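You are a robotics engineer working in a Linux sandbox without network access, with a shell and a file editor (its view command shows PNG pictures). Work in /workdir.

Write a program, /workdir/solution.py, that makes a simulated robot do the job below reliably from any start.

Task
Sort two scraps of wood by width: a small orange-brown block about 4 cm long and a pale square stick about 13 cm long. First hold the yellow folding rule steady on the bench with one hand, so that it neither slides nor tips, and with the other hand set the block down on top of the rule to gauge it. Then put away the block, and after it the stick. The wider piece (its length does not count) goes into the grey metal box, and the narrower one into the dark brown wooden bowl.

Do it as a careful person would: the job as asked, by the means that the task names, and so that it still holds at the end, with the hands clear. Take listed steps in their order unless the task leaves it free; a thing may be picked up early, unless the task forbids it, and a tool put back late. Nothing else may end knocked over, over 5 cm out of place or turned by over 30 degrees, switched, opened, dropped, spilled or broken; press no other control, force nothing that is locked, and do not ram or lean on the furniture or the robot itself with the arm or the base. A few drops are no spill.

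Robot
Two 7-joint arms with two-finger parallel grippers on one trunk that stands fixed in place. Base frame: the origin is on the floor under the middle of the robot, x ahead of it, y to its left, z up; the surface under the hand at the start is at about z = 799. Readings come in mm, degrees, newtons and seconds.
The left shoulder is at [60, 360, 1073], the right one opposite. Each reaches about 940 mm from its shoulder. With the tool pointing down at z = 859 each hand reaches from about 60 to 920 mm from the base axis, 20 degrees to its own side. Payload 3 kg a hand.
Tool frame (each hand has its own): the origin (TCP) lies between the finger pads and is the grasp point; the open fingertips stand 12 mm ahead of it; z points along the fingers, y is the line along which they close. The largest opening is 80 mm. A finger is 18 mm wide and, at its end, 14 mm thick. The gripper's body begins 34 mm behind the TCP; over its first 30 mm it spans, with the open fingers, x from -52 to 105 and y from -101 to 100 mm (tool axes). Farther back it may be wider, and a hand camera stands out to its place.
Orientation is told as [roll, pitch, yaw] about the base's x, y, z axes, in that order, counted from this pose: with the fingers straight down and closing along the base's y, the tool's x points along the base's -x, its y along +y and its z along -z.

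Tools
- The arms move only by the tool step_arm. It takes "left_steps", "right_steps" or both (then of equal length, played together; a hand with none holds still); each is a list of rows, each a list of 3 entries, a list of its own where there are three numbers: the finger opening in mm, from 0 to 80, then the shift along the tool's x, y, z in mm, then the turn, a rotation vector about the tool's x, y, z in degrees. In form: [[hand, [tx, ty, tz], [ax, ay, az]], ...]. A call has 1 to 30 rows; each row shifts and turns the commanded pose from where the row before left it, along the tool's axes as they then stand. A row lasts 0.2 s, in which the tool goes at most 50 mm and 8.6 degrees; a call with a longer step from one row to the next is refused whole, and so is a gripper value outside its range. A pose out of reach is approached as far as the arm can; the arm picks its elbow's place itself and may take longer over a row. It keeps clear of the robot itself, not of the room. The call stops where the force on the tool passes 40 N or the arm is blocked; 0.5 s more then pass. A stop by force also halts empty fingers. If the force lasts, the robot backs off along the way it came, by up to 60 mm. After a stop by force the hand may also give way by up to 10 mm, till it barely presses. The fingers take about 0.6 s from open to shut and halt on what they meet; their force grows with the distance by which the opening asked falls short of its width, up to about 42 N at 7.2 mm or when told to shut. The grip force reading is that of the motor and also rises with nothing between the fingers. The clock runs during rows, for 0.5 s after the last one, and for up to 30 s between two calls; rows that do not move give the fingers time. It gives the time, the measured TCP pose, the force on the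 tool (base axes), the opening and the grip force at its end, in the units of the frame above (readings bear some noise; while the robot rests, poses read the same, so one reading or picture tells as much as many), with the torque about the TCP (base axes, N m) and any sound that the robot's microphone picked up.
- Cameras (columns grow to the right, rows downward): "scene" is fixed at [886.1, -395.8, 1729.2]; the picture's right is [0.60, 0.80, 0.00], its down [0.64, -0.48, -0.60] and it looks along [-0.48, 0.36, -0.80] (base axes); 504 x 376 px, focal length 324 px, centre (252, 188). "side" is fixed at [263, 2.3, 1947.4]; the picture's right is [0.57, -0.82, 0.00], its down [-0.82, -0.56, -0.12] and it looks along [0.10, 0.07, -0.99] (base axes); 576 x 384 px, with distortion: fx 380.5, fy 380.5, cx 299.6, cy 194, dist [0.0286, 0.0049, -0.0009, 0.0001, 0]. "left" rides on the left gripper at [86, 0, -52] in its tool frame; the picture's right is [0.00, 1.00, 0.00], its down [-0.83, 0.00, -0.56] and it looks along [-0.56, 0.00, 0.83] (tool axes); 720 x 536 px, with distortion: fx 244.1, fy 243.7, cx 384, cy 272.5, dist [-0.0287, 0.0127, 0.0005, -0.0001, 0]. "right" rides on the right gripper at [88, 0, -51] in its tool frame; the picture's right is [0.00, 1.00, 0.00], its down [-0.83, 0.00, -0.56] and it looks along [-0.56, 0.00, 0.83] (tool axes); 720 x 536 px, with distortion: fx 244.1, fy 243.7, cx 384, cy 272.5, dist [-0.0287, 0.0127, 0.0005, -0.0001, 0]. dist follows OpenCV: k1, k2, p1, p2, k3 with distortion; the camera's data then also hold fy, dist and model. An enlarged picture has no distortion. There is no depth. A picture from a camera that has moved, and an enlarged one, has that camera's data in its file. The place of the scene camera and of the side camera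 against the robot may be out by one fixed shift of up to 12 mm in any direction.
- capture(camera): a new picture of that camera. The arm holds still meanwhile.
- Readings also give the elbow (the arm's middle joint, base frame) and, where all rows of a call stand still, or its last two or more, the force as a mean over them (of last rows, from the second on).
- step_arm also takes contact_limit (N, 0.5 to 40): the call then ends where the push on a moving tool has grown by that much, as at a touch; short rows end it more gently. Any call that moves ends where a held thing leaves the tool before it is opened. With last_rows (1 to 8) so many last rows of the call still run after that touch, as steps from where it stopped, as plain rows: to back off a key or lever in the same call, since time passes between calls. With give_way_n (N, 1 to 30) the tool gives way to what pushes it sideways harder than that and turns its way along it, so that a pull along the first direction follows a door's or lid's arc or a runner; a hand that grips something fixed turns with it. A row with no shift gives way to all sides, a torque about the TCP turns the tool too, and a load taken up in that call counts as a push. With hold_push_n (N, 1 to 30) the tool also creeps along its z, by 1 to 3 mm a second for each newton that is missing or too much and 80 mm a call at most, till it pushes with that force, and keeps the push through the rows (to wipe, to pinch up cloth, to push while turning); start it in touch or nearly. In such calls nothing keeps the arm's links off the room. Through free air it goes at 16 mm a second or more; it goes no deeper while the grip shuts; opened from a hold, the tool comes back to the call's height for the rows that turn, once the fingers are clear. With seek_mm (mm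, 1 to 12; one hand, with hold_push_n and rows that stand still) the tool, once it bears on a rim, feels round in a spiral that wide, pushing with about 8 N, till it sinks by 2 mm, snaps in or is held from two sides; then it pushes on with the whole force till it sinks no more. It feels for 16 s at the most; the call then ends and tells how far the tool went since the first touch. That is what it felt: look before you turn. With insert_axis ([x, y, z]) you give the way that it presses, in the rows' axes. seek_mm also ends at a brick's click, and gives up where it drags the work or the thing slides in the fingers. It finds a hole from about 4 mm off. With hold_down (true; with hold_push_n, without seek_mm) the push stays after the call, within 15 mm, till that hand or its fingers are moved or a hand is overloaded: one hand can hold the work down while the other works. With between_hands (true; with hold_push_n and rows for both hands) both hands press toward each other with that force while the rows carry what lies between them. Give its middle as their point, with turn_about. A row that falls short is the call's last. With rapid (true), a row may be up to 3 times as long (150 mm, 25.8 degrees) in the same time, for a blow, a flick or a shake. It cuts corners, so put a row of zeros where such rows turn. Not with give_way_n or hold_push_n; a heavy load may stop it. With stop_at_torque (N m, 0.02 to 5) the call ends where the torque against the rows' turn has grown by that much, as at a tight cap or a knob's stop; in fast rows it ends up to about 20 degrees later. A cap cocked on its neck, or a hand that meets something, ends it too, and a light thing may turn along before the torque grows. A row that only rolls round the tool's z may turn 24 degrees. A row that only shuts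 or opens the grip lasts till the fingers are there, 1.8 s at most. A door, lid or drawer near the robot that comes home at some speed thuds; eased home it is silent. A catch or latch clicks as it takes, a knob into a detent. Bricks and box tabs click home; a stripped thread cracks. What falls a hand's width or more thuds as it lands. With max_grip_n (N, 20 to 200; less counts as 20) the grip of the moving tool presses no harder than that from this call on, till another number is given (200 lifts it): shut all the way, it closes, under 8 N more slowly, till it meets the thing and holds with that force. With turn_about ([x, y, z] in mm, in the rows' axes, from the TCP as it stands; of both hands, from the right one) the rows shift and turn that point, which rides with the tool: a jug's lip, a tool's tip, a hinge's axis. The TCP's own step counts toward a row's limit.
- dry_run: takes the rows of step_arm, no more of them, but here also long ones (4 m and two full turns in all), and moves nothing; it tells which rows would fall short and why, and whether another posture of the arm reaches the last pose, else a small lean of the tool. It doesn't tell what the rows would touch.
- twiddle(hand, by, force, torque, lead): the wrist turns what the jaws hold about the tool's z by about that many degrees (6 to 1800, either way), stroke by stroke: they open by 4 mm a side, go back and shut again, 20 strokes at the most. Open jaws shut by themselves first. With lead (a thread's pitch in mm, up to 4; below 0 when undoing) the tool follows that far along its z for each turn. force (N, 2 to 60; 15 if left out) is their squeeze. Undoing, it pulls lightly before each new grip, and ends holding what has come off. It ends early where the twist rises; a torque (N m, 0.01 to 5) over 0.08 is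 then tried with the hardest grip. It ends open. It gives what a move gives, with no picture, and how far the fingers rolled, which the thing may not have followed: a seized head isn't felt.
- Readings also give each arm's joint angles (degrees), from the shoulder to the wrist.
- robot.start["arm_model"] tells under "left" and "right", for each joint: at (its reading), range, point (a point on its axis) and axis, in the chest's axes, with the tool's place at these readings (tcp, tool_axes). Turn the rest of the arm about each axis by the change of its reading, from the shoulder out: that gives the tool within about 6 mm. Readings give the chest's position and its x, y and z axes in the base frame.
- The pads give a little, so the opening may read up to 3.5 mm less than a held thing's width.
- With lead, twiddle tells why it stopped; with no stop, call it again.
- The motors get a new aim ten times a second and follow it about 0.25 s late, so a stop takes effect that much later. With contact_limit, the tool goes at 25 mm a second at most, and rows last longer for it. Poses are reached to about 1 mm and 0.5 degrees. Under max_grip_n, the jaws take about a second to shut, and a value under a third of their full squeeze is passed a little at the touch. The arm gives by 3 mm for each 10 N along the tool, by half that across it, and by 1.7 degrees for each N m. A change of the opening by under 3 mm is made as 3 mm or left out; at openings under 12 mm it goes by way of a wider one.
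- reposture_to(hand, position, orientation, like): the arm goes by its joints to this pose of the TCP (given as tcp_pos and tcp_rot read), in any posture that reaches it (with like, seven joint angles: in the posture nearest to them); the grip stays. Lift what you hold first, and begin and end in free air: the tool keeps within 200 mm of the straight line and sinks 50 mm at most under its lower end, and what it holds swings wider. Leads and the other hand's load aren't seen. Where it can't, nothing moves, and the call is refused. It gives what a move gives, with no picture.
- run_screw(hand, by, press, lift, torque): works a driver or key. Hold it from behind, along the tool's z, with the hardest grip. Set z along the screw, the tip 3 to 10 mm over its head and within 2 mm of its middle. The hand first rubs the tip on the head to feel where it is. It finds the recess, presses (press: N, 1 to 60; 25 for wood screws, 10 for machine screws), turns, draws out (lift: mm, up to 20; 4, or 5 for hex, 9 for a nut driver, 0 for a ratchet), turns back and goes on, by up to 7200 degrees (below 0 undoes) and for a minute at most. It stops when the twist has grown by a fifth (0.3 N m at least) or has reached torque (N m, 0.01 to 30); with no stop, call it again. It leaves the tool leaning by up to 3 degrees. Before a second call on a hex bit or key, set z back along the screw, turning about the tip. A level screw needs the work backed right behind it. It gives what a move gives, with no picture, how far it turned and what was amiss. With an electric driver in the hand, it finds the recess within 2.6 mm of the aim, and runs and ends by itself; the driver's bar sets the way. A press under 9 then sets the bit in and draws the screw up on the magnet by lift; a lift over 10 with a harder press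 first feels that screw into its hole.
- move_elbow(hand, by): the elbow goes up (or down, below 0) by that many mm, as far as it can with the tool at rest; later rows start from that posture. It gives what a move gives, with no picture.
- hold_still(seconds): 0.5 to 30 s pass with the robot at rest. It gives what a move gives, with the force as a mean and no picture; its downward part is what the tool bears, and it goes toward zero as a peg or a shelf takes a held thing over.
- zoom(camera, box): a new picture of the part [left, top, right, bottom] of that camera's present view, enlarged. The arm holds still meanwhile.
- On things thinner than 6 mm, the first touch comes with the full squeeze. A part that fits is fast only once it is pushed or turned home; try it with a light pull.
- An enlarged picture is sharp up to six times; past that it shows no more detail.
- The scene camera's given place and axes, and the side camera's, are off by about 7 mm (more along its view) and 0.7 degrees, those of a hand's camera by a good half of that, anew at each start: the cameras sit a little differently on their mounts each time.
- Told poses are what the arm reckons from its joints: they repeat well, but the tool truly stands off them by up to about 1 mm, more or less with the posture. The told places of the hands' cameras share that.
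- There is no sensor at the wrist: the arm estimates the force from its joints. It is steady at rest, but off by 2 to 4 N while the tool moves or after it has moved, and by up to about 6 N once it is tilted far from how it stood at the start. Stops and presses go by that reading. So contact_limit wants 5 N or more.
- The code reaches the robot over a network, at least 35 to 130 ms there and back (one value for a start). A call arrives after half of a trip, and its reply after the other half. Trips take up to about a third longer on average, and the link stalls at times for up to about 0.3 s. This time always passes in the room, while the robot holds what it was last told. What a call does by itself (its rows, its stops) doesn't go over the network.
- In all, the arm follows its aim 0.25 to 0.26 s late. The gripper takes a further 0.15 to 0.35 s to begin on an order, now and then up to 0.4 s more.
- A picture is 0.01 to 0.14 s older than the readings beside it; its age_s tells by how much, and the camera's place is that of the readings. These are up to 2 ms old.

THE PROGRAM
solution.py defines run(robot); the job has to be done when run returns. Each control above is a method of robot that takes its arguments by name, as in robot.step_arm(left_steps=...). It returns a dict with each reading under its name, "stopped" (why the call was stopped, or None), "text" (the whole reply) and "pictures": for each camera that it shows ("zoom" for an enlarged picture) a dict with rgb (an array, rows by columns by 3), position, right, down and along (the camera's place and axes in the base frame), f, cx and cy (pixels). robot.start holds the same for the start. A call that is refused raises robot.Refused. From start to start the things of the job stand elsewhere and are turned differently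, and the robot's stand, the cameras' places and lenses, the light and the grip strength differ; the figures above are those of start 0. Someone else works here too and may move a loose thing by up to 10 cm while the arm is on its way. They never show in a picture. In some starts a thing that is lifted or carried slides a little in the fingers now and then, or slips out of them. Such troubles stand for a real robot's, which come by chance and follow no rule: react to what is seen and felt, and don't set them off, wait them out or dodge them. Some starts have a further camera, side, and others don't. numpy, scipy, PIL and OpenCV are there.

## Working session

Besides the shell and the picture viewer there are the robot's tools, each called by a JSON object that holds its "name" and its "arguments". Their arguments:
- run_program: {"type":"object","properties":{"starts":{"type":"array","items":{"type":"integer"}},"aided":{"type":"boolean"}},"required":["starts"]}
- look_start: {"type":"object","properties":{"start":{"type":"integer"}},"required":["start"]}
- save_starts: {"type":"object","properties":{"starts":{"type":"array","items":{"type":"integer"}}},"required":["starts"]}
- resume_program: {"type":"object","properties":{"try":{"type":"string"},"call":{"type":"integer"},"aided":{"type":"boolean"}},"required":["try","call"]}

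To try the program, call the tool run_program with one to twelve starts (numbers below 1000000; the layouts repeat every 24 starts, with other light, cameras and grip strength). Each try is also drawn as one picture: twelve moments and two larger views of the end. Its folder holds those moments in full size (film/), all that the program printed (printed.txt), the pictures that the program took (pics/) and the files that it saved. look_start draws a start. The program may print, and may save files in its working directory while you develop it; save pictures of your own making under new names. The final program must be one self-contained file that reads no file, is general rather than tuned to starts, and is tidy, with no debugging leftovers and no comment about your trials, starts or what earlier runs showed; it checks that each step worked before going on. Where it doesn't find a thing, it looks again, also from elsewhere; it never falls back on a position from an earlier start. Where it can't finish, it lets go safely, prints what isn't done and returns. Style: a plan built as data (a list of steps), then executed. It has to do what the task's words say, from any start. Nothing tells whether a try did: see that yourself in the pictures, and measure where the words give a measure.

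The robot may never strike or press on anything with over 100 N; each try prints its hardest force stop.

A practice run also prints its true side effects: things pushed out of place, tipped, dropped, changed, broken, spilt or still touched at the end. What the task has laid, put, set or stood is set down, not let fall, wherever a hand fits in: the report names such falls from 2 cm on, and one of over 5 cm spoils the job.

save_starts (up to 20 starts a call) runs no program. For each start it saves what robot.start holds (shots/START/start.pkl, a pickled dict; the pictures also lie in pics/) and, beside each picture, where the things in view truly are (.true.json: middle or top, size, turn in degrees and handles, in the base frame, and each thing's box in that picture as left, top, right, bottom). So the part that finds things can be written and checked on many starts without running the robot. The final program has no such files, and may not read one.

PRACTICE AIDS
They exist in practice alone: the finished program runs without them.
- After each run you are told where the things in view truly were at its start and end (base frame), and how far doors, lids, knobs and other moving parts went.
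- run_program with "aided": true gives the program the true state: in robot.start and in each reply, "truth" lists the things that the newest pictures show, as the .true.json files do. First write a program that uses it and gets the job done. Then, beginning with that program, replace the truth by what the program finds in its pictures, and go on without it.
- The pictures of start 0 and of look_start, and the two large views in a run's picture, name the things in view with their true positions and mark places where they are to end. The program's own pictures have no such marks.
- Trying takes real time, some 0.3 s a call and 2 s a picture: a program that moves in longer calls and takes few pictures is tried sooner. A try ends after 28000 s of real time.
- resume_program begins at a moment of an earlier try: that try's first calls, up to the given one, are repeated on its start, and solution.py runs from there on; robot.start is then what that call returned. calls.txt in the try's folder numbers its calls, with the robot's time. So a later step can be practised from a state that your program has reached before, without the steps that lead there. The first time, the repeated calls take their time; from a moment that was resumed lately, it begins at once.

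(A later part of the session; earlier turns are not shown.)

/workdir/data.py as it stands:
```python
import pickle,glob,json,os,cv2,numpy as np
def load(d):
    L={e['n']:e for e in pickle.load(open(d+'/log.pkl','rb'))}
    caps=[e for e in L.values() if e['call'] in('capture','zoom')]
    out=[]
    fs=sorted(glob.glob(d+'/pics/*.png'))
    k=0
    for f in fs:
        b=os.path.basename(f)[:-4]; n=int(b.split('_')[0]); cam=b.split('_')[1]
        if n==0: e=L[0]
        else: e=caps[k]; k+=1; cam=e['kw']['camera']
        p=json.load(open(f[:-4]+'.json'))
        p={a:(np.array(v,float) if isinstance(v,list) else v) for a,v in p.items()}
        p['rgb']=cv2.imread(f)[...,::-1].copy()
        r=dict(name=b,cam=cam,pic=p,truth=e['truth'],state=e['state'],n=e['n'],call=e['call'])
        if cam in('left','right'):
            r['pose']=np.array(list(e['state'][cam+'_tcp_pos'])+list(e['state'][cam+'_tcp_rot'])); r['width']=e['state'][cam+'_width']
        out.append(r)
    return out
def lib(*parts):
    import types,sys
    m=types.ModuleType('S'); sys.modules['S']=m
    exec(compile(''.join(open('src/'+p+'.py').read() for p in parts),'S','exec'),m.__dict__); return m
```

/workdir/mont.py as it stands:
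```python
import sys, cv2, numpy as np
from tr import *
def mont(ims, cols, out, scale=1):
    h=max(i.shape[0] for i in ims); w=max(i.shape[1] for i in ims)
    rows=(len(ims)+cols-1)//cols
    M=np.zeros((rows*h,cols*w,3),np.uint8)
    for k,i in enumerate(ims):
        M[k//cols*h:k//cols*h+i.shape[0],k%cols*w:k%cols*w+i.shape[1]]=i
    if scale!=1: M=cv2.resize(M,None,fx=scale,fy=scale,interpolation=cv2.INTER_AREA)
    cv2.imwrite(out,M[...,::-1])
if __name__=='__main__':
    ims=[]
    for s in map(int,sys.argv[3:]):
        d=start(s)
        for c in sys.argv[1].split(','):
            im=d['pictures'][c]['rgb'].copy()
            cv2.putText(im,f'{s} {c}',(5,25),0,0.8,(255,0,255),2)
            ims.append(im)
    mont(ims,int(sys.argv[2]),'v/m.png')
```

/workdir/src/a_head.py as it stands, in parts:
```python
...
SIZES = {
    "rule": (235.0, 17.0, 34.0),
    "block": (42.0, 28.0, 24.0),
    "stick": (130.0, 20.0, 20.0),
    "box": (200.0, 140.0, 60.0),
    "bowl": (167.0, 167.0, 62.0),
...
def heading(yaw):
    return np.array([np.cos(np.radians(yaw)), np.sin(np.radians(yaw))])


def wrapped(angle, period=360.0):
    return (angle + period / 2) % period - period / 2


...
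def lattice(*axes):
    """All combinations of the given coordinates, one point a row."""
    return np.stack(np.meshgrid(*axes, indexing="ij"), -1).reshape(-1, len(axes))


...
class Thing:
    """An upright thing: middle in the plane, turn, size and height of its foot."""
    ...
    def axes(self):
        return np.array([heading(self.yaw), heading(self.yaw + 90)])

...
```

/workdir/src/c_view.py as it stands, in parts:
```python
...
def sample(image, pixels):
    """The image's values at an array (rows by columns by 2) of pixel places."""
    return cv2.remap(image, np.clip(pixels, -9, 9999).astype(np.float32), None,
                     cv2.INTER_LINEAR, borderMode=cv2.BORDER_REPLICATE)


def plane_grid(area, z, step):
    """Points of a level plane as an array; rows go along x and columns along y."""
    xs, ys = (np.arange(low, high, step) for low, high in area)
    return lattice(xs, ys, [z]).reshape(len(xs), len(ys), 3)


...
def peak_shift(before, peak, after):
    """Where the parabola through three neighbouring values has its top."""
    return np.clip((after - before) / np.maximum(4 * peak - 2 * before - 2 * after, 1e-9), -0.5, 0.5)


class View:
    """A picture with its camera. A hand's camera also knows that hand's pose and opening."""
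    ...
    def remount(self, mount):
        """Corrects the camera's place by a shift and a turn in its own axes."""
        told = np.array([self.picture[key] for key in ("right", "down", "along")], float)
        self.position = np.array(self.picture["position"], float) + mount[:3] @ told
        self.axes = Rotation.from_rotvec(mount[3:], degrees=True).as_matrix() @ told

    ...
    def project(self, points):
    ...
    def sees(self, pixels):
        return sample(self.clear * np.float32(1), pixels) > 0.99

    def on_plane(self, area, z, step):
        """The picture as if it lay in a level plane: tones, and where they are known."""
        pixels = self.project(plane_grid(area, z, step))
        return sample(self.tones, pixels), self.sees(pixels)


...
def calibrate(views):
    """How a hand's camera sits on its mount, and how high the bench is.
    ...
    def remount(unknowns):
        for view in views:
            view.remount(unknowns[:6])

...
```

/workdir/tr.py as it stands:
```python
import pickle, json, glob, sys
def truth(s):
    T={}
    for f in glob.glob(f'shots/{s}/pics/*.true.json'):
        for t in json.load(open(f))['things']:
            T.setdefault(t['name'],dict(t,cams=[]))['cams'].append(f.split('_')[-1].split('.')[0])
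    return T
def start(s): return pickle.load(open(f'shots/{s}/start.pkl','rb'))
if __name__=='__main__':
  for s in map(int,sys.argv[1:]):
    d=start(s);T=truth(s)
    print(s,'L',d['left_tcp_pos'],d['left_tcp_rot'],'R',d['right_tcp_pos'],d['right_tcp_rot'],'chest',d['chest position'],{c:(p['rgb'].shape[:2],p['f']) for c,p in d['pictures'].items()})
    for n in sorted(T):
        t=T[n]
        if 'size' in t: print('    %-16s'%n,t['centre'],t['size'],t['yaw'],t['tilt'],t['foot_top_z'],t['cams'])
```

```bash
cd /workdir; cat >> data.py <<'E'
def views(S,d,cams=('left','right','scene','side')):
    D=load(d); f=d+'/cal.pkl'
    for r in D:
        r['view']=S.View(r['pic'],r['pose'],r['width']) if 'pose' in r else S.View(r['pic'])
    if not os.path.exists('cal'): os.mkdir('cal')
    f='cal/'+os.path.basename(d)+'.pkl'
    if os.path.exists(f): cal=pickle.load(open(f,'rb'))
    else:
        cal={h:S.calibrate([r['view'] for r in D if r['cam']==h][:3]) for h in('left','right')}; pickle.dump(cal,open(f,'wb'))
    for r in D:
        if 'pose' in r: r['view'].remount(cal[r['cam']][0])
    return [r for r in D if r['cam'] in cams],(cal['left'][1]+cal['right'][1])/2
E
cat > t5.py <<'E'
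from data import *
S=lib('a_head','c_view')
np.set_printoptions(precision=2,suppress=True,linewidth=200)
C={}
for d in sorted(glob.glob('runs/00[34]_*')):
  D,b=views(S,d,('left','right'))
  for r in D:
    v=r['view']
    for n,t in r['truth'].items():
        if 'size' not in t: continue
        c=np.array(t['centre']); u=S.heading(t['yaw']); w=S.heading(t['yaw']+90); z=t['foot_top_z'][1]; L,W=t['size'][:2]
        if 'scraper' in n: c=c-np.append(u,0)*L*.25; L=L*.3; z=c[2]
        g=S.lattice(np.linspace(-.35,.35,7)*L,np.linspace(-.35,.35,7)*W)
        P=np.column_stack([c[:2]+g[:,:1]*u+g[:,1:]*w,np.full(len(g),z)])
        px=v.project(P)[None]
        if v.sees(px).all() and (v.position[2]-z)/np.linalg.norm(v.position-c)>0.45: C.setdefault(n,[]).append(np.median(S.sample(v.tones,px)[0],0))
    t,s=v.on_plane(((330,700),(-500,500)),b,30.)
    if s.sum()>20: C.setdefault('bench',[]).extend(t[s][::7])
for n,c in C.items():
    c=np.array(c); q=[2,50,98] if n!='bench' else [15,50,85]
    print('%-20s'%n,len(c),'L',np.percentile(c[:,0],q),'R',np.percentile(c[:,1],q),'Y',np.percentile(c[:,2],q))
E
python3 t5.py
```

```text
rule                 72 L [-0.51 -0.04  0.18] R [-0.08 -0.01  0.29] Y [0.13 0.53 0.69]
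block                158 L [-0.81 -0.23  0.19] R [0.28 0.31 0.43] Y [0.17 0.23 0.37]
stick                133 L [-0.19  0.01  0.11] R [0.01 0.02 0.04] Y [0.05 0.07 0.1 ]
skew scraper         69 L [-0.13  0.1   0.22] R [-0.01  0.01  0.05] Y [0.01 0.04 0.1 ]
bench                9380 L [-0.29  0.    0.11] R [-0.02 -0.    0.02] Y [-0.03 -0.    0.03]
bowl                 46 L [-1.23 -1.06 -0.87] R [0.16 0.18 0.2 ] Y [0.04 0.06 0.08]
dovetail scraper     41 L [-0.36 -0.1   0.04] R [0.12 0.14 0.19] Y [0.21 0.27 0.3 ]
pencil               47 L [-0.48 -0.31 -0.05] R [0.15 0.28 0.58] Y [-0.12 -0.02  0.27]
moisture meter       56 L [-0.4  -0.33 -0.25] R [0.36 0.45 0.53] Y [0.25 0.45 0.65]
felt buffer          36 L [-0.24 -0.13 -0.04] R [0.02 0.03 0.14] Y [0.02 0.05 0.17]
oak bowl             26 L [-0.29 -0.2  -0.14] R [0.12 0.13 0.15] Y [0.22 0.24 0.25]
box                  46 L [-0.72 -0.27  0.14] R [-0.17 -0.15 -0.13] Y [-0.23 -0.21 -0.18]
oil cup              22 L [-0.6  -0.39 -0.27] R [-0.14 -0.12 -0.12] Y [-0.19 -0.18 -0.17]
oil bottle cap       4 L [-0.8  -0.72 -0.6 ] R [0.23 0.23 0.25] Y [0.2  0.22 0.25]
paint brush          10 L [-0.75 -0.56 -0.2 ] R [0.01 0.06 0.11] Y [-0.17 -0.15 -0.13]
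finishing oil bottle 1 L [-0.7 -0.7 -0.7] R [0.16 0.16 0.16] Y [0.13 0.13 0.13]
```

```bash
cd /workdir; cat > src/d_find.py <<'E'
# --------------------------------------------------------------------------
# Finding things
# --------------------------------------------------------------------------

# Tones are lightness, redness and yellowness, as logarithms against the bench top.
# For each thing: its tones, their spread, and how much each counts at its edges.
LOOKS = {
    "rule": ((-0.2, -0.03, 0.58), (1.0, 0.10, 0.28), (0.1, 0.5, 1.0)),
    "block": ((-0.3, 0.34, 0.25), (0.9, 0.12, 0.16), (0.2, 1.5, 0.3)),
    "stick": ((0.03, 0.02, 0.075), (0.35, 0.05, 0.06), (1.0, 0.5, 1.5)),
    "box": ((-0.3, -0.16, -0.22), (1.6, 0.09, 0.13), (0.3, 1.0, 1.0)),
    "bowl": ((-1.1, 0.18, 0.06), (0.55, 0.12, 0.14), (0.4, 1.0, 0.0)),
}


def likeness(name, tones):
    """From 0 to 1, how well tones match the colour of a thing."""
    middle, spread, _ = np.float32(LOOKS[name])
    return 1 / (1 + (((tones - middle) / spread) ** 2).sum(axis=-1) ** 2)


def corners_of(thing):
    """Points whose hull is the thing."""
    if thing.name == "bowl":
        ring = heading(np.arange(0, 360, 7.5)).T * thing.size[0] / 2
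        return np.vstack([np.column_stack([thing.xy + share * ring, np.full(len(ring), thing.foot + level * thing.size[2])])
                          for share, level in ((1.0, 0.98), (0.85, 0.45), (0.45, 0.0))])
    signs = lattice([-0.5, 0.5], [-0.5, 0.5], [0, 1]) * thing.size
    return np.column_stack([thing.xy + signs[:, :2] @ thing.axes, thing.foot + signs[:, 2]])


def visible_edges(view, thing):
    """Pairs of corner numbers: the edges of a thing that face the camera."""
    corners = corners_of(thing)
    if thing.name == "bowl":
        hull = cv2.convexHull(view.project(corners).astype(np.float32), returnPoints=False)[:, 0]
        return np.column_stack([hull, np.roll(hull, -1)])
    eye = np.append(thing.axes @ (view.position[:2] - thing.xy) / thing.size[:2], 1)
    sides = lattice([-1, 1], [-1, 1], [-1, 1])
    return np.array([(a, b) for a, b in itertools.combinations(range(8), 2)
                     if (sides[a] == sides[b]).sum() == 2 and ((sides[a] + sides[b]) * eye > 1).any()
                     and (thing.name != "box" or sides[a, 2] + sides[b, 2] == 2)])


def top_template(name, size, yaw, step):
    """Weights for edge direction and colour that answer to the top face of a thing."""
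    half = int((np.hypot(*size[:2]) / 2 + 16) / step)
    steps = step * np.arange(-half, half + 1)
    offsets = lattice(steps, steps).reshape(len(steps), -1, 2)
    if name == "bowl":
        outside = np.linalg.norm(offsets, axis=2) - size[0] / 2
        edge = np.maximum(0, 1 - np.abs(outside) / step)
        edge, facing = edge / edge.sum(), np.arctan2(offsets[..., 1], offsets[..., 0])
    else:
        beyond = np.abs(offsets @ np.array([heading(yaw), heading(yaw + 90)]).T) - np.array(size[:2]) / 2
        outside = beyond.max(axis=2)
        ends, flanks = (np.maximum(0, 1 - np.abs(beyond[..., k]) / step) * (beyond[..., 1 - k] < 0) for k in (0, 1))
        edge, facing = 0.3 * ends / ends.sum() - 0.7 * flanks / flanks.sum(), np.radians(yaw)
    within, around = outside < 0, (outside > 5) & (outside < 16)
    colour = within / within.sum() - 0.7 * around / around.sum()
    return np.dstack([edge * np.cos(2 * facing), edge * np.sin(2 * facing), colour]).astype(np.float32)


def propose(view, name, size, foot, area, count=3):
    """The places in an area where the picture looks most like the thing."""
    step = 4.0 if name in ("box", "bowl") else 2.5
    margin = np.hypot(*size[:2]) / 2 + 20
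    area = [(low - margin, high + margin) for low, high in area]
    tones, seen = view.on_plane(area, foot + size[2], step)
    weighted = cv2.GaussianBlur(tones, (0, 0), 0.7) * np.float32(LOOKS[name][2])
    dx, dy = np.gradient(weighted, axis=(0, 1))
    xx, yy, xy = (dx * dx).sum(axis=2), (dy * dy).sum(axis=2), (dx * dy).sum(axis=2)
    strength = xx + yy + 0.025 ** 2
    evidence = np.dstack([(xx - yy) / strength, 2 * xy / strength, likeness(name, tones)]) * seen[..., None]
    yaws = [0.0] if name == "bowl" else np.arange(0, 180, np.degrees(3.5 * step / size[0]))
    scores = np.array([cv2.matchTemplate(evidence.astype(np.float32), top_template(name, size, yaw, step), cv2.TM_CCORR)
                       for yaw in yaws])
    best = scores.max(axis=0)
    corner = np.array(area)[:, 0] + step * (len(evidence) - len(best)) / 2
    peaks = np.argwhere((best == ndimage.maximum_filter(best, 11)) & (best > 0.35))
    peaks = sorted(peaks, key=lambda at: -best[tuple(at)])[:count]
    global DBG; DBG = [best[tuple(at)] for at in peaks]
    return [Thing(name, corner + step * at, yaws[scores[:, at[0], at[1]].argmax()], size, foot) for at in peaks]


def fit_edges(view, thing, reaches=(7.0, 4.0, 2.5), free_width=False):
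    """Moves a thing until its edges lie on those of the picture.

    Gives the thing, the share of its edges that is in view, and the share of
    those that the picture bears out.
    """
    def varied(change):
        length, width, height = thing.size
        return replace(thing, xy=thing.xy + change[:2], yaw=thing.yaw + change[2],
                       size=(length, width + free_width * change[3], height))

    def marks(candidate, slide=0.0):
        corners = corners_of(candidate)
        return view.project(corners[ends[:, 0]] + (shares + slide)[:, None] * (corners[ends[:, 1]] - corners[ends[:, 0]]))

    def misfit(change):
        apart = ((marks(varied(change)) - found) * normals).sum(axis=1)[usable] / tolerance
        return np.concatenate([apart, change / 30])

    for reach in reaches:
        edges = visible_edges(view, thing)
        pixels = view.project(corners_of(thing))
        pieces = np.clip(np.linalg.norm(pixels[edges[:, 0]] - pixels[edges[:, 1]], axis=1) // 9, 1, 14).astype(int)
        ends = np.repeat(edges, pieces, axis=0)
        shares = np.concatenate([(np.arange(n) + 0.5) / n for n in pieces])
        scale = view.focal[0] / np.linalg.norm(view.position - [*thing.xy, thing.top])
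        tolerance = 0.6 + 0.004 * scale * max(thing.size[1], 80)
        middles = marks(thing)
        tangents = marks(thing, 0.35 / np.repeat(pieces, pieces)) - middles
        normals = tangents[:, ::-1] * [1, -1] / np.maximum(np.linalg.norm(tangents, axis=1), 1e-6)[:, None]
        span = np.ceil(reach * scale + 1.5)
        across = np.arange(-span - 1, span + 1.25, 0.5)
        lines = middles[:, None] + across[:, None] * normals[:, None]
        profile = np.mean([sample(view.tones, lines + k * tangents[:, None]) for k in np.linspace(-1, 1, 7)], axis=0)
        slope = np.linalg.norm((profile[:, 4:] - profile[:, :-4]) * LOOKS[thing.name][2], axis=2)
        across = across[3:-3]
        crest = (slope[:, 1:-1] >= slope[:, :-2]) & (slope[:, 1:-1] >= slope[:, 2:])
        merit = crest * np.sqrt(slope[:, 1:-1]) * np.exp(-(across / span) ** 2)
        rows, best = np.arange(len(merit)), merit.argmax(axis=1)
        offset = across[best] + 0.5 * peak_shift(*(slope[rows, best + k] for k in range(3)))
        found = middles + offset[:, None] * normals
        seen = view.sees(lines).all(axis=1)
        usable = seen & crest[rows, best] & (slope[rows, best + 1] > 0.035)
        if usable.sum() < 5:
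            return thing, seen.mean(), 0.0
        fit = least_squares(misfit, np.zeros(4), loss="cauchy")
        thing = varied(fit.x)
    return thing, seen.mean(), (np.abs(fit.fun[:-4]) < 1.5).sum() / seen.sum()


def colour_match(view, thing):
    """How much the top of a thing has its colour, and how much the bench next to it has."""
    spots = lattice(np.linspace(-0.42, 0.42, 12), np.linspace(-0.3, 0.3, 5)) * thing.size[:2]
    top = view.project(np.column_stack([thing.xy + spots @ thing.axes, np.full(len(spots), thing.top)]))
    grown = replace(thing, size=np.add(thing.size, [16, 16, 4]))
    hull = cv2.convexHull(view.project(corners_of(grown)).astype(np.float32))[:, 0]
    ring = np.vstack([np.linspace(a, b, 6) for a, b in zip(hull, np.roll(hull, 1, axis=0))])
    return [(likeness(thing.name, sample(view.tones, pixels)) * view.sees(pixels)).sum() / max(view.sees(pixels).sum(), 1)
            for pixels in (top[None], ring[None])]


E
cat > t6.py <<'E'
from data import *
import time,sys
from multiprocessing import Pool
S=lib('a_head','c_view','d_find')
cv2.setNumThreads(1)
def job(d):
  out=[]
  D,b=views(S,d,('left','right'))
  for k,r in enumerate(D):
    v=r['view']
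    for n,size in S.SIZES.items():
        t=r['truth'][n]; c=np.array(t['centre'][:2])
        onb=abs(t['foot_top_z'][0]-b)<2.5
        if k>=6 and (not onb or np.linalg.norm(c-r['pose'][:2])>130): continue
        area=S.WORK_AREA if k<6 else [(x-130,x+130) for x in c]
        t0=time.time()
        P=S.propose(v,n,size,b,area); sc=list(S.DBG); t1=time.time()-t0
        T=S.Thing(n,c,t['yaw'],size,b); vis=S.fit_edges(v,T,(2.5,))[1]
        C=[]
        for p,s in zip(P,sc):
            f,seen,sup=S.fit_edges(v,p); cm=S.colour_match(v,f)
            C.append(dict(s=s,seen=seen,sup=sup,ci=cm[0],co=cm[1],err=T.axes@(f.xy-c),dyaw=0 if n=='bowl' else S.wrapped(f.yaw-t['yaw'],180),xy=f.xy,yaw=f.yaw,dist=np.linalg.norm(v.position-[*f.xy,b])))
        out.append(dict(d=d,pic=r['name'],k=k,n=n,vis=vis,C=C,t=t1,t2=time.time()-t0-t1,dist=np.linalg.norm(v.position-t['centre']),h=r['pose'][2]-b))
  return out
if __name__=='__main__':
  with Pool(2) as p: R=sum(p.map(job,sorted(sum((glob.glob(a) for a in sys.argv[1:]),[]))),[])
  pickle.dump(R,open('det.pkl','wb'))
E
cat > t7.py <<'E'
import pickle,numpy as np
np.set_printoptions(precision=2,suppress=True,linewidth=200)
R=pickle.load(open('det.pkl','rb'))
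for n in('rule','block','stick','box','bowl'):
  for tag,sel in(('survey',lambda r:r['k']<6),('close',lambda r:r['k']>=6 and r['h']>45)):
    rs=[r for r in R if r['n']==n and sel(r)]
    good=lambda c:np.linalg.norm(c['err'])<8 and abs(c['dyaw'])<10
    G=[c for r in rs for c in r['C'] if good(c) and c['seen']>.6]; B=[c for r in rs for c in r['C'] if np.linalg.norm(c['err'])>25 and c['seen']>.6]
    V=[r for r in rs if r['vis']>.7]
    print(n,tag,'vis',len(V),'hit',sum(any(map(good,r['C'])) for r in V),'first',sum(any(map(good,r['C'][:1])) for r in V),'t %.2f %.2f'%(np.mean([r['t'] for r in rs]),np.mean([r['t2'] for r in rs])),'err rms',np.sqrt(np.mean([np.r_[c['err'],c['dyaw']]**2 for c in G],0)),'max',np.max([np.abs(np.r_[c['err'],c['dyaw']]) for c in G],0))
    print('   good',*[f"{k} {np.percentile([c[k] for c in G],[0,5,50] if k!='co' else [50,95,100])}" for k in('s','sup','ci','co')])
    if B: print('   bad ',*[f"{k} {np.percentile([c[k] for c in B],[50,95,100] if k!='co' else [0,5,50])}" for k in('s','sup','ci','co')])
E
export OMP_NUM_THREADS=1 OPENBLAS_NUM_THREADS=1; time python3 t6.py 'runs/00[34]_*'; python3 t7.py
```

```text
rule survey vis 35 hit 32 first 31 t 2.01 0.06 err rms [1.84 1.11 0.43] max [4.23 2.3  1.68]
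   good s [0.77 0.86 1.36] sup [0.36 0.44 0.78] ci [0.19 0.51 0.89] co [0.05 0.06 0.06]
   bad  s [0.46 1.01 1.25] sup [0.46 0.7  0.77] ci [0.05 0.77 0.91] co [0.02 0.03 0.05]
rule close vis 53 hit 45 first 40 t 0.39 0.05 err rms [2.09 1.1  0.51] max [3.54 2.2  0.92]
   good s [0.42 0.69 1.17] sup [0.41 0.46 0.61] ci [0.08 0.24 0.66] co [0.05 0.06 0.06]
   bad  s [0.79 1.29 1.34] sup [0.41 0.61 0.63] ci [0.51 0.88 0.91] co [0.01 0.01 0.05]
block survey vis 67 hit 64 first 62 t 0.34 0.07 err rms [1.12 1.13 3.33] max [4.17 3.22 8.67]
   good s [1.18 1.27 1.49] sup [0.6  0.67 0.9 ] ci [0.83 0.88 0.95] co [0.01 0.01 0.05]
   bad  s [0.85 1.15 1.42] sup [0.5  0.75 0.83] ci [0.32 0.78 0.93] co [0.01 0.01 0.06]
block close vis 26 hit 26 first 26 t 0.04 0.05 err rms [0.77 0.6  0.41] max [1.64 1.36 0.81]
   good s [1.57 1.59 1.64] sup [0.82 0.84 1.  ] ci [0.94 0.95 0.99] co [0.01 0.01 0.01]
   bad  s [0.41 0.6  0.68] sup [0.29 0.46 0.47] ci [0.06 0.23 0.25] co [0.   0.01 0.02]
stick survey vis 71 hit 71 first 71 t 0.73 0.06 err rms [1.43 1.3  0.44] max [5.16 4.55 0.95]
   good s [0.83 1.19 1.38] sup [0.74 0.76 0.94] ci [0.83 0.86 0.92] co [0.22 0.45 0.65]
   bad  s [0.88 1.12 1.39] sup [0.53 0.67 0.76] ci [0.66 0.86 0.94] co [0.05 0.11 0.23]
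stick close vis 21 hit 21 first 21 t 0.16 0.05 err rms [0.88 0.52 0.35] max [3.06 1.28 0.55]
   good s [1.06 1.22 1.34] sup [0.85 0.9  0.98] ci [0.64 0.67 0.89] co [0.28 0.48 0.59]
   bad  s [0.58 0.73 0.83] sup [0.13 0.28 0.32] ci [0.51 0.72 0.79] co [0.16 0.19 0.31]
box survey vis 21 hit 21 first 21 t 0.51 0.06 err rms [2.52 1.71 0.55] max [7.94 3.65 1.54]
   good s [1.3  1.34 1.68] sup [0.5  0.52 0.69] ci [0.93 0.93 0.98] co [0.04 0.36 0.56]
   bad  s [0.79 1.07 1.13] sup [0.37 0.65 0.78] ci [0.82 0.98 1.  ] co [0.02 0.03 0.24]
box close vis 30 hit 30 first 30 t 0.12 0.06 err rms [1.47 1.31 0.64] max [3.72 3.89 2.08]
   good s [0.96 1.09 1.36] sup [0.45 0.49 0.7 ] ci [0.53 0.66 0.84] co [0.2  0.43 0.49]
   bad  s [0.65 0.92 1.07] sup [0.4  0.6  0.64] ci [0.66 0.9  0.95] co [0.12 0.13 0.43]
bowl survey vis 24 hit 23 first 23 t 0.03 0.03 err rms [1.32 1.36 0.  ] max [3.15 2.69 0.  ]
   good s [1.46 1.59 1.82] sup [0.74 0.82 1.  ] ci [0.81 0.84 0.88] co [0.03 0.06 0.06]
   bad  s [0.46 0.72 0.75] sup [0.77 0.98 1.  ] ci [0.04 0.07 0.1 ] co [0.01 0.02 0.06]
bowl close vis 45 hit 45 first 45 t 0.01 0.03 err rms [1.03 0.96 0.  ] max [3.43 2.73 0.  ]
   good s [0.54 0.59 1.29] sup [0.58 0.86 1.  ] ci [0.03 0.05 0.63] co [0.03 0.03 0.04]
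   bad  s [0.38 0.47 0.51] sup [0.18 0.25 0.25] ci [0.31 0.36 0.38] co [0.08 0.08 0.16]
real	3m18.030s
user	5m59.993s
sys	0m4.024s
```

```bash
cd /workdir; cat > t8.py <<'E'
from data import *
from mont import mont
import sys,functools
S=lib('a_head','c_view','d_find')
V=functools.lru_cache(3)(lambda d:views(S,d,('left','right')))
def draw(v,things,label,size=300):
    px=np.vstack([v.project(S.corners_of(t)) for t in things]); px=np.clip(px,0,[720,536]); c=(px.min(0)+px.max(0))/2; h=max(np.ptp(px,axis=0).max()*.6+8,30)
    k=size/(2*h); M=np.array([[k,0,-k*(c[0]-h)],[0,k,-k*(c[1]-h)]])
    im=cv2.warpAffine(v.picture['rgb'],M,(size,size),flags=cv2.INTER_CUBIC)
    for t,col in zip(things,((255,0,255),(0,255,255))):
        p=v.project(S.corners_of(t))@M[:,:2].T+M[:,2]
        for a,b in S.visible_edges(v,t)[:,:2]:
            for q in np.linspace(p[a],p[b],int(np.linalg.norm(p[a]-p[b])/4)+2):
                if 0<=q.min() and q.max()<size-1: im[int(q[1]+.5),int(q[0]+.5)]=col
    for i,l in enumerate(label.split('\n')): cv2.putText(im,l,(2,12+13*i),0,.42,(0,0,255),1)
    return im
if __name__=='__main__':
  R=pickle.load(open('det.pkl','rb'))
  good=lambda c:np.linalg.norm(c['err'])<8 and abs(c['dyaw'])<10
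  sel=[(r,c) for r in R for i,c in enumerate(r['C']) if eval(sys.argv[1])]
  print(len(sel)); ims=[]
  for r,c in sel[::max(1,len(sel)//18)][:18]:
    D,b=V(r['d']); v=[x for x in D if x['name']==r['pic']][0]['view']
    ims.append(draw(v,[S.Thing(r['n'],c['xy'],c['yaw'],S.SIZES[r['n']],b)],f"{r['d'][5:]} {r['pic']} {r['n']}\n"+' '.join(f"{k}{c[k]:.2f}" for k in('s','seen','sup','ci','co'))+f"\n{c['err'].round(1)} {c['dyaw']:.1f}"))
  mont(ims,6,'v/m.png')
E
python3 t8.py "(i==0 and r['vis']>.7 and r['h']>45 and not good(c) and (r['k']<6 or r['k']%2)) or (r['n'] in ('stick','block') and c['s']>1.3 and np.linalg.norm(c['err'])>25)"
```

```text
22
```

View /workdir/v/m.png

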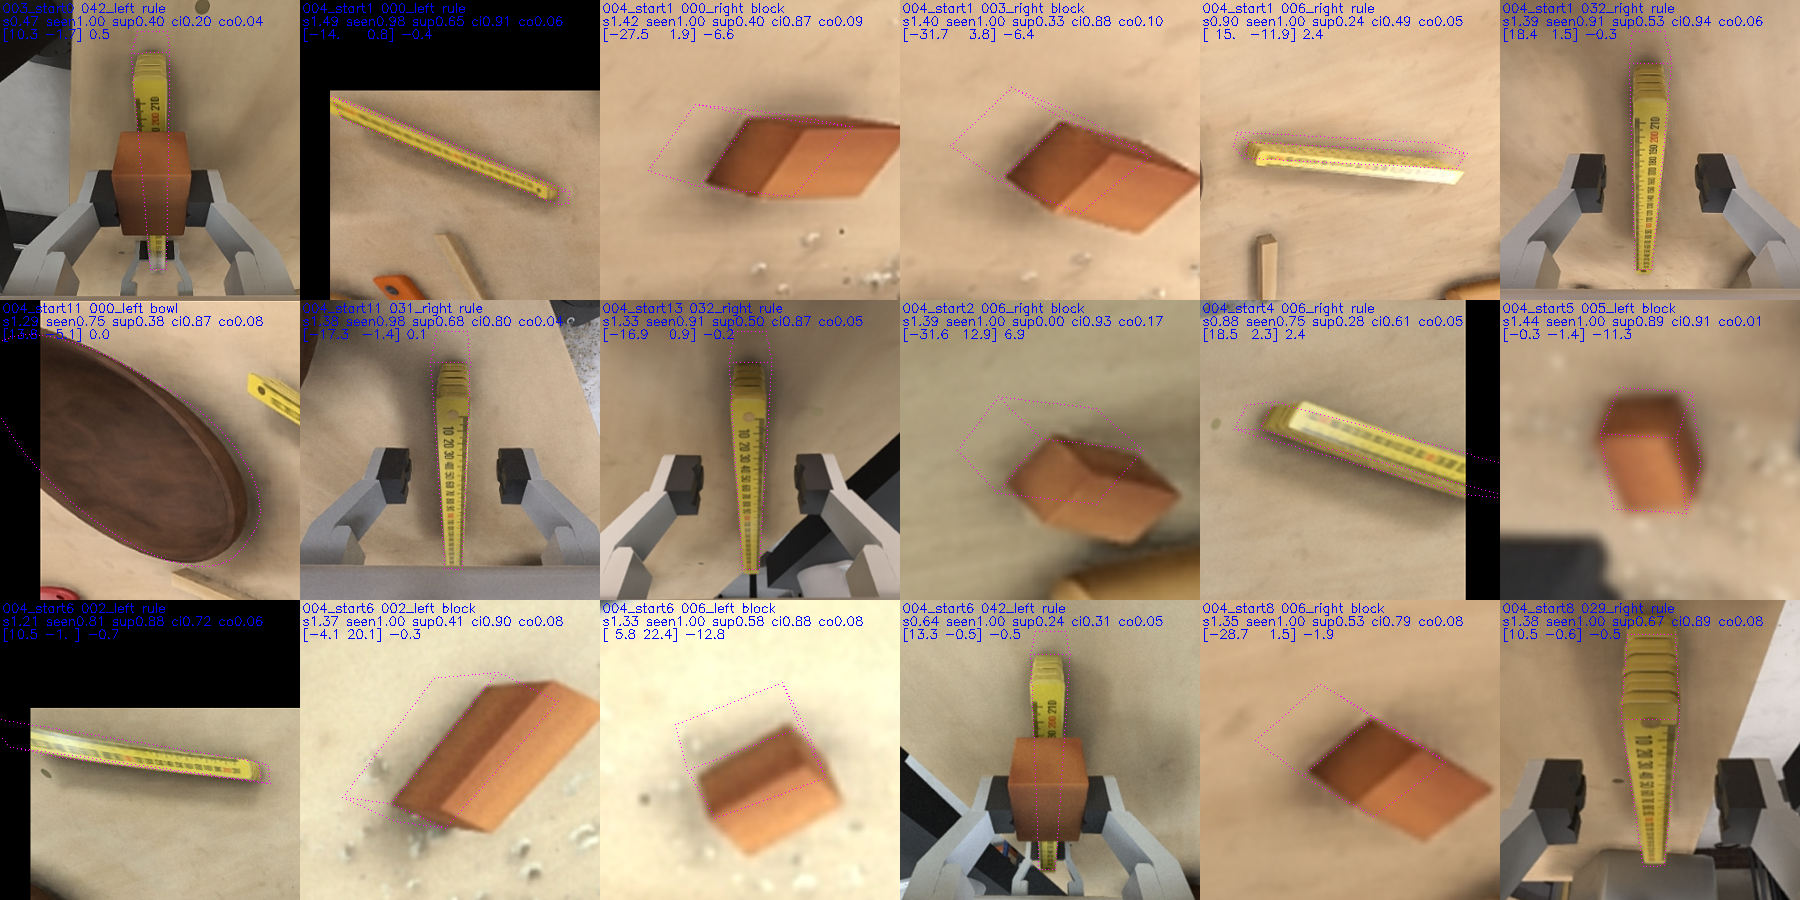

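```bash
cd /workdir; python3 - <<'E'
s=open('src/d_find.py').read()
a=s.index("def corners_of"); b=s.index("def top_template")
s=s[:a]+'''def corners_of(thing):
    """Points whose hull is the thing."""
    if thing.name == "bowl":
        rings = lattice([0.5, 0.425, 0.225], np.arange(0, 360, 7.5))
        levels = np.repeat([0.98, 0.45, 0.0], len(rings) // 3)
        unit = np.column_stack([rings[:, :1] * heading(rings[:, 1]).T, levels])
    else:
        unit = lattice([-0.5, 0.5], [-0.5, 0.5], [0, 1])
    local = unit * thing.size
    return np.column_stack([thing.xy + local[:, :2] @ thing.axes, thing.foot + local[:, 2]])


def visible_edges(view, thing):
    """Pairs of corner numbers: the edges by which a thing stands out in a view."""
    if thing.name in ("rule", "bowl"):
        hull = cv2.convexHull(view.project(corners_of(thing)).astype(np.float32), returnPoints=False)[:, 0]
        return np.column_stack([hull, np.roll(hull, -1)])
    eye = thing.axes @ (view.position[:2] - thing.xy) / thing.size[:2]
    eye = np.append(eye * (thing.name != "box"), 1)
    signs = lattice([-1, 1], [-1, 1], [-1, 1])
    return np.array([(a, b) for a, b in itertools.combinations(range(8), 2)
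                     if (signs[a] == signs[b]).sum() == 2 and ((signs[a] + signs[b]) * eye > 1.3).any()])


class Outline:
    """The visible edges of a thing, cut into short pieces."""

    def __init__(self, view, thing):
        corners = corners_of(thing)
        edges = visible_edges(view, thing)
        lengths = np.linalg.norm(np.diff(view.project(corners)[edges], axis=1)[:, 0], axis=1)
        counts = np.clip(lengths // 9, 1, 14).astype(int)
        self.ends = np.repeat(edges, counts, axis=0)
        self.shares = np.concatenate([(np.arange(n) + 0.5) / n for n in counts])
        self.weights = np.repeat(np.sqrt(np.minimum(lengths, 130)) / counts, counts)
        self.pixels = view.project(self.points(thing))
        self.tangents = view.project(self.points(thing, 0.35 / np.repeat(counts, counts))) - self.pixels
        normals = self.tangents[:, ::-1] * [1, -1]
        outward = np.sign((normals * (self.pixels - view.project(corners.mean(axis=0)))).sum(axis=1))
        self.normals = normals * (outward / np.maximum(np.linalg.norm(normals, axis=1), 1e-6))[:, None]

    def points(self, thing, slide=0.0):
        first, last = corners_of(thing)[self.ends.T]
        return first + (self.shares + slide)[:, None] * (last - first)


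'''+s[b:]
s=s.replace('''    area = [(low - margin, high + margin) for low, high in area]
''','''    tones, seen = view.on_plane(area, foot + size[2], step)
    spots = plane_grid(area, 0, step)[ndimage.binary_erosion(seen & (likeness(name, tones) > 0.5))][:, :2]
    if len(spots) * step ** 2 < 0.05 * size[0] * size[1]:
        return []
    area = np.column_stack([spots.min(axis=0) - 20 - margin, spots.max(axis=0) + 20 + margin])
''')
s=s.replace("np.array(area)[:, 0]","area[:, 0]")
a=s.index("def fit_edges"); b=s.index("def colour_match")
s=s[:a]+'''def align(view, thing):
    """Shifts a proposal by its whole outline, as a side can pass for the top face."""
    away = thing.axes @ (thing.xy - view.position[:2]) * thing.size[2] / (view.position[2] - thing.top)
    shifts = lattice(*(np.arange(min(d, 0) - 6, max(d, 0) + 7, 1.5) for d in np.clip(away, -45, 45))) @ thing.axes
    outline = Outline(view, thing)
    pixels = view.project(outline.points(thing) + np.pad(shifts, ((0, 0), (0, 1)))[:, None])
    within, around = (sample(view.tones, pixels + k * outline.normals) for k in (-2, 2))
    contrast = np.tanh(np.linalg.norm((within - around) * LOOKS[thing.name][2], axis=2) / 0.2)
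    contrast += likeness(thing.name, within) / 2 - likeness(thing.name, around) / 2
    best = np.argmax((contrast * view.sees(pixels)) @ outline.weights)
    return replace(thing, xy=thing.xy + shifts[best])


def nearest_edges(view, name, outline, span):
    """For each piece of an outline: the picture's edge beside it, whether it is in view, and whether there is one."""
    across = np.arange(-span - 1.5, span + 1.75, 0.5)
    lines = outline.pixels[:, None] + across[:, None] * outline.normals[:, None]
    profile = np.mean([sample(view.tones, lines + k * outline.tangents[:, None]) for k in np.linspace(-1, 1, 7)], axis=0)
    slope = np.linalg.norm((profile[:, 4:] - profile[:, :-4]) * LOOKS[name][2], axis=2)
    across = across[3:-3]
    crest = (slope[:, 1:-1] >= slope[:, :-2]) & (slope[:, 1:-1] >= slope[:, 2:])
    best = np.argmax(crest * np.sqrt(slope[:, 1:-1]) * np.exp(-(across / span) ** 2), axis=1)
    rows = np.arange(len(best))
    offset = across[best] + 0.5 * peak_shift(*(slope[rows, best + k] for k in range(3)))
    seen = view.sees(lines).all(axis=1)
    return outline.pixels + offset[:, None] * outline.normals, seen, seen & crest[rows, best] & (slope[rows, best + 1] > LOOKS[name][3])


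def fit_edges(view, thing):
    """Moves and sizes a thing until its edges lie on those of the picture.

    Gives the thing, the share of its outline that is in view, and the share of
    that which the picture bears out.
    """
    usual = np.array(thing.size[:2])

    def varied(change):
        return replace(thing, xy=thing.xy + change[:2], yaw=thing.yaw + change[2],
                       size=tuple(np.add(thing.size, [*change[3:], 0])))

    def misfit(change):
        candidate = varied(change)
        apart = ((view.project(outline.points(candidate)) - found) * outline.normals).sum(axis=1) / tolerance
        return np.concatenate([(apart / np.sqrt(1 + apart ** 2))[usable], change[:3] / 30, (candidate.size[:2] - usual) / 6])

    for reach in (7.0, 4.0, 2.5):
        outline = Outline(view, thing)
        scale = view.focal[0] / np.linalg.norm(view.position - [*thing.xy, thing.top])
        tolerance = 0.7 + reach * scale * (0.3 if thing.size[1] > 80 else 0.2)
        found, seen, usable = nearest_edges(view, thing.name, outline, np.ceil(reach * scale + 1.5))
        if usable.sum() < 5:
            return thing, 0.0, 0.0
        fit = least_squares(misfit, np.zeros(5), xtol=1e-3, ftol=1e-3)
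        thing = varied(fit.x)
    in_view = outline.weights[seen].sum()
    return thing, in_view / outline.weights.sum(), outline.weights[usable] @ (np.abs(fit.fun[:-5]) < 0.83) / in_view


'''+s[b:]
s=s.replace("(0.1, 0.5, 1.0))","(0.1, 0.5, 1.0), 0.05)").replace("(0.2, 1.5, 0.3))","(0.2, 1.5, 0.3), 0.035)").replace("(1.0, 0.5, 1.5))","(1.0, 0.5, 1.5), 0.035)").replace("(0.3, 1.0, 1.0))","(0.3, 1.0, 1.0), 0.04)").replace("(0.4, 1.0, 0.0))","(0.4, 1.0, 0.0), 0.06)")
s=s.replace("middle, spread, _ = np.float32(LOOKS[name])","middle, spread = np.float32(LOOKS[name][:2])")
open('src/d_find.py','w').write(s)
s=open('t6.py').read()
s=s.replace("vis=S.fit_edges(v,T,(2.5,))[1]","o=S.Outline(v,T); vis=v.sees(o.pixels[None])[0]@o.weights/o.weights.sum()").replace("S.fit_edges(v,p)","S.fit_edges(v,S.align(v,p))").replace("xy=f.xy,","xy=f.xy,size=f.size,ds=np.subtract(f.size,size)[:2],")
open('t6.py','w').write(s)
s=open('t7.py').read()
s=s.replace("    if B:","    print('   size',np.percentile([c['ds'] for c in G],[0,50,100],axis=0).T.ravel())\n    if B:")
open('t7.py','w').write(s)
s=open('t8.py').read()
s=s.replace("S.SIZES[r['n']],b","c['size'],b")
open('t8.py','w').write(s)
E
export OMP_NUM_THREADS=1 OPENBLAS_NUM_THREADS=1; time python3 t6.py 'runs/00[34]_*'; python3 t7.py;python3 t8.py "(i==0 and r['vis']>.7 and r['h']>65 and (not good(c) or c['sup']<.6)) or (c['sup']>.72 and c['ci']>.5 and c['seen']>.6 and np.linalg.norm(c['err'])>12)"
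```

```text
rule survey vis 28 hit 28 first 28 t 0.31 0.03 err rms [1.34 1.27 0.4 ] max [3.95 2.91 0.98]
   good s [0.8  0.88 1.32] sup [0.8  0.83 0.95] ci [0.18 0.53 0.88] co [0.05 0.06 0.06]
   size [-6.02 -2.8   0.06 -3.57 -1.01  1.21]
   bad  s [0.7  1.16 1.25] sup [0.48 0.65 0.69] ci [0.49 0.78 0.87] co [0.03 0.03 0.07]
rule close vis 52 hit 50 first 47 t 0.35 0.05 err rms [1.12 0.85 0.39] max [2.44 2.27 0.88]
   good s [0.41 0.58 1.24] sup [0.46 0.58 0.92] ci [0.15 0.2  0.81] co [0.05 0.06 0.06]
   size [-3.76 -0.85  1.83 -2.44 -1.76 -0.19]
   bad  s [0.77 1.14 1.21] sup [0.56 0.74 0.85] ci [0.42 0.73 0.86] co [0.01 0.02 0.06]
block survey vis 67 hit 66 first 66 t 0.09 0.05 err rms [1.02 1.11 2.73] max [2.38 2.94 8.71]
   good s [0.96 1.12 1.45] sup [0.71 0.78 0.9 ] ci [0.79 0.86 0.96] co [0.01 0.01 0.05]
   size [-3.42 -1.29  2.63 -4.08 -0.98  2.04]
   bad  s [0.83 1.   1.19] sup [0.65 0.86 0.93] ci [0.32 0.52 0.66] co [0.01 0.01 0.05]
block close vis 26 hit 26 first 26 t 0.02 0.02 err rms [0.91 0.61 0.37] max [1.83 1.35 0.81]
   good s [1.57 1.59 1.64] sup [0.96 0.98 1.  ] ci [0.94 0.95 0.99] co [0.01 0.01 0.01]
   size [-1.84 -0.88 -0.51 -1.02 -0.41  0.18]
stick survey vis 72 hit 72 first 71 t 0.65 0.06 err rms [1.43 1.3  0.42] max [4.87 4.42 0.98]
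   good s [0.83 1.19 1.38] sup [0.71 0.78 0.94] ci [0.84 0.86 0.92] co [0.22 0.45 0.65]
   size [-2.43 -0.42  1.66 -2.21  0.03  0.82]
   bad  s [0.88 1.12 1.39] sup [0.6  0.84 0.89] ci [0.6  0.91 0.94] co [0.03 0.09 0.2 ]
stick close vis 21 hit 21 first 21 t 0.17 0.06 err rms [0.7  0.52 0.35] max [1.74 1.26 0.55]
   good s [1.06 1.22 1.34] sup [0.93 0.95 1.  ] ci [0.64 0.67 0.89] co [0.28 0.48 0.6 ]
   size [-1.63 -0.58 -0.18 -0.43 -0.2  -0.  ]
   bad  s [0.58 0.79 0.9 ] sup [0.26 0.41 0.43] ci [0.44 0.73 0.75] co [0.14 0.18 0.32]
box survey vis 22 hit 22 first 22 t 0.31 0.07 err rms [2.3  1.94 0.33] max [4.57 4.74 0.71]
   good s [1.3  1.34 1.68] sup [0.83 0.84 0.93] ci [0.93 0.93 0.98] co [0.04 0.36 0.56]
   size [-5.49 -3.39 -0.09 -3.66 -2.92  0.56]
   bad  s [0.81 1.09 1.13] sup [0.41 0.71 0.88] ci [0.86 0.99 1.  ] co [0.01 0.03 0.28]
box close vis 30 hit 28 first 28 t 0.12 0.07 err rms [1.77 1.31 0.41] max [5.   3.07 1.01]
   good s [0.82 1.01 1.37] sup [0.72 0.74 0.96] ci [0.53 0.67 0.85] co [0.19 0.47 0.48]
   size [-8.66 -3.25  4.44 -5.36 -2.43  1.61]
   bad  s [0.67 0.93 1.07] sup [0.4  0.66 0.68] ci [0.68 0.94 0.95] co [0.12 0.12 0.43]
bowl survey vis 22 hit 22 first 22 t 0.01 0.01 err rms [1.32 1.27 0.  ] max [2.79 2.44 0.  ]
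   good s [1.29 1.48 1.82] sup [0.96 0.98 1.  ] ci [0.82 0.84 0.88] co [0.03 0.06 0.1 ]
   size [-0.41  1.19  3.69 -0.15  1.33  3.46]
   bad  s [0.37 0.38 0.38] sup [0.78 0.8  0.8 ] ci [0.05 0.05 0.05] co [0.14 0.14 0.14]
bowl close vis 44 hit 36 first 36 t 0.01 0.04 err rms [0.89 1.   0.  ] max [3.12 3.2  0.  ]
   good s [1.03 1.15 1.66] sup [0.59 0.93 1.  ] ci [0.51 0.56 0.67] co [0.03 0.03 0.04]
   size [-0.99  0.26  3.38 -0.89  0.36  2.42]
   bad  s [0.38 0.47 0.51] sup [0.18 0.27 0.28] ci [0.28 0.35 0.48] co [0.09 0.09 0.16]
39
real	1m34.986s
user	2m56.673s
sys	0m0.877s
```

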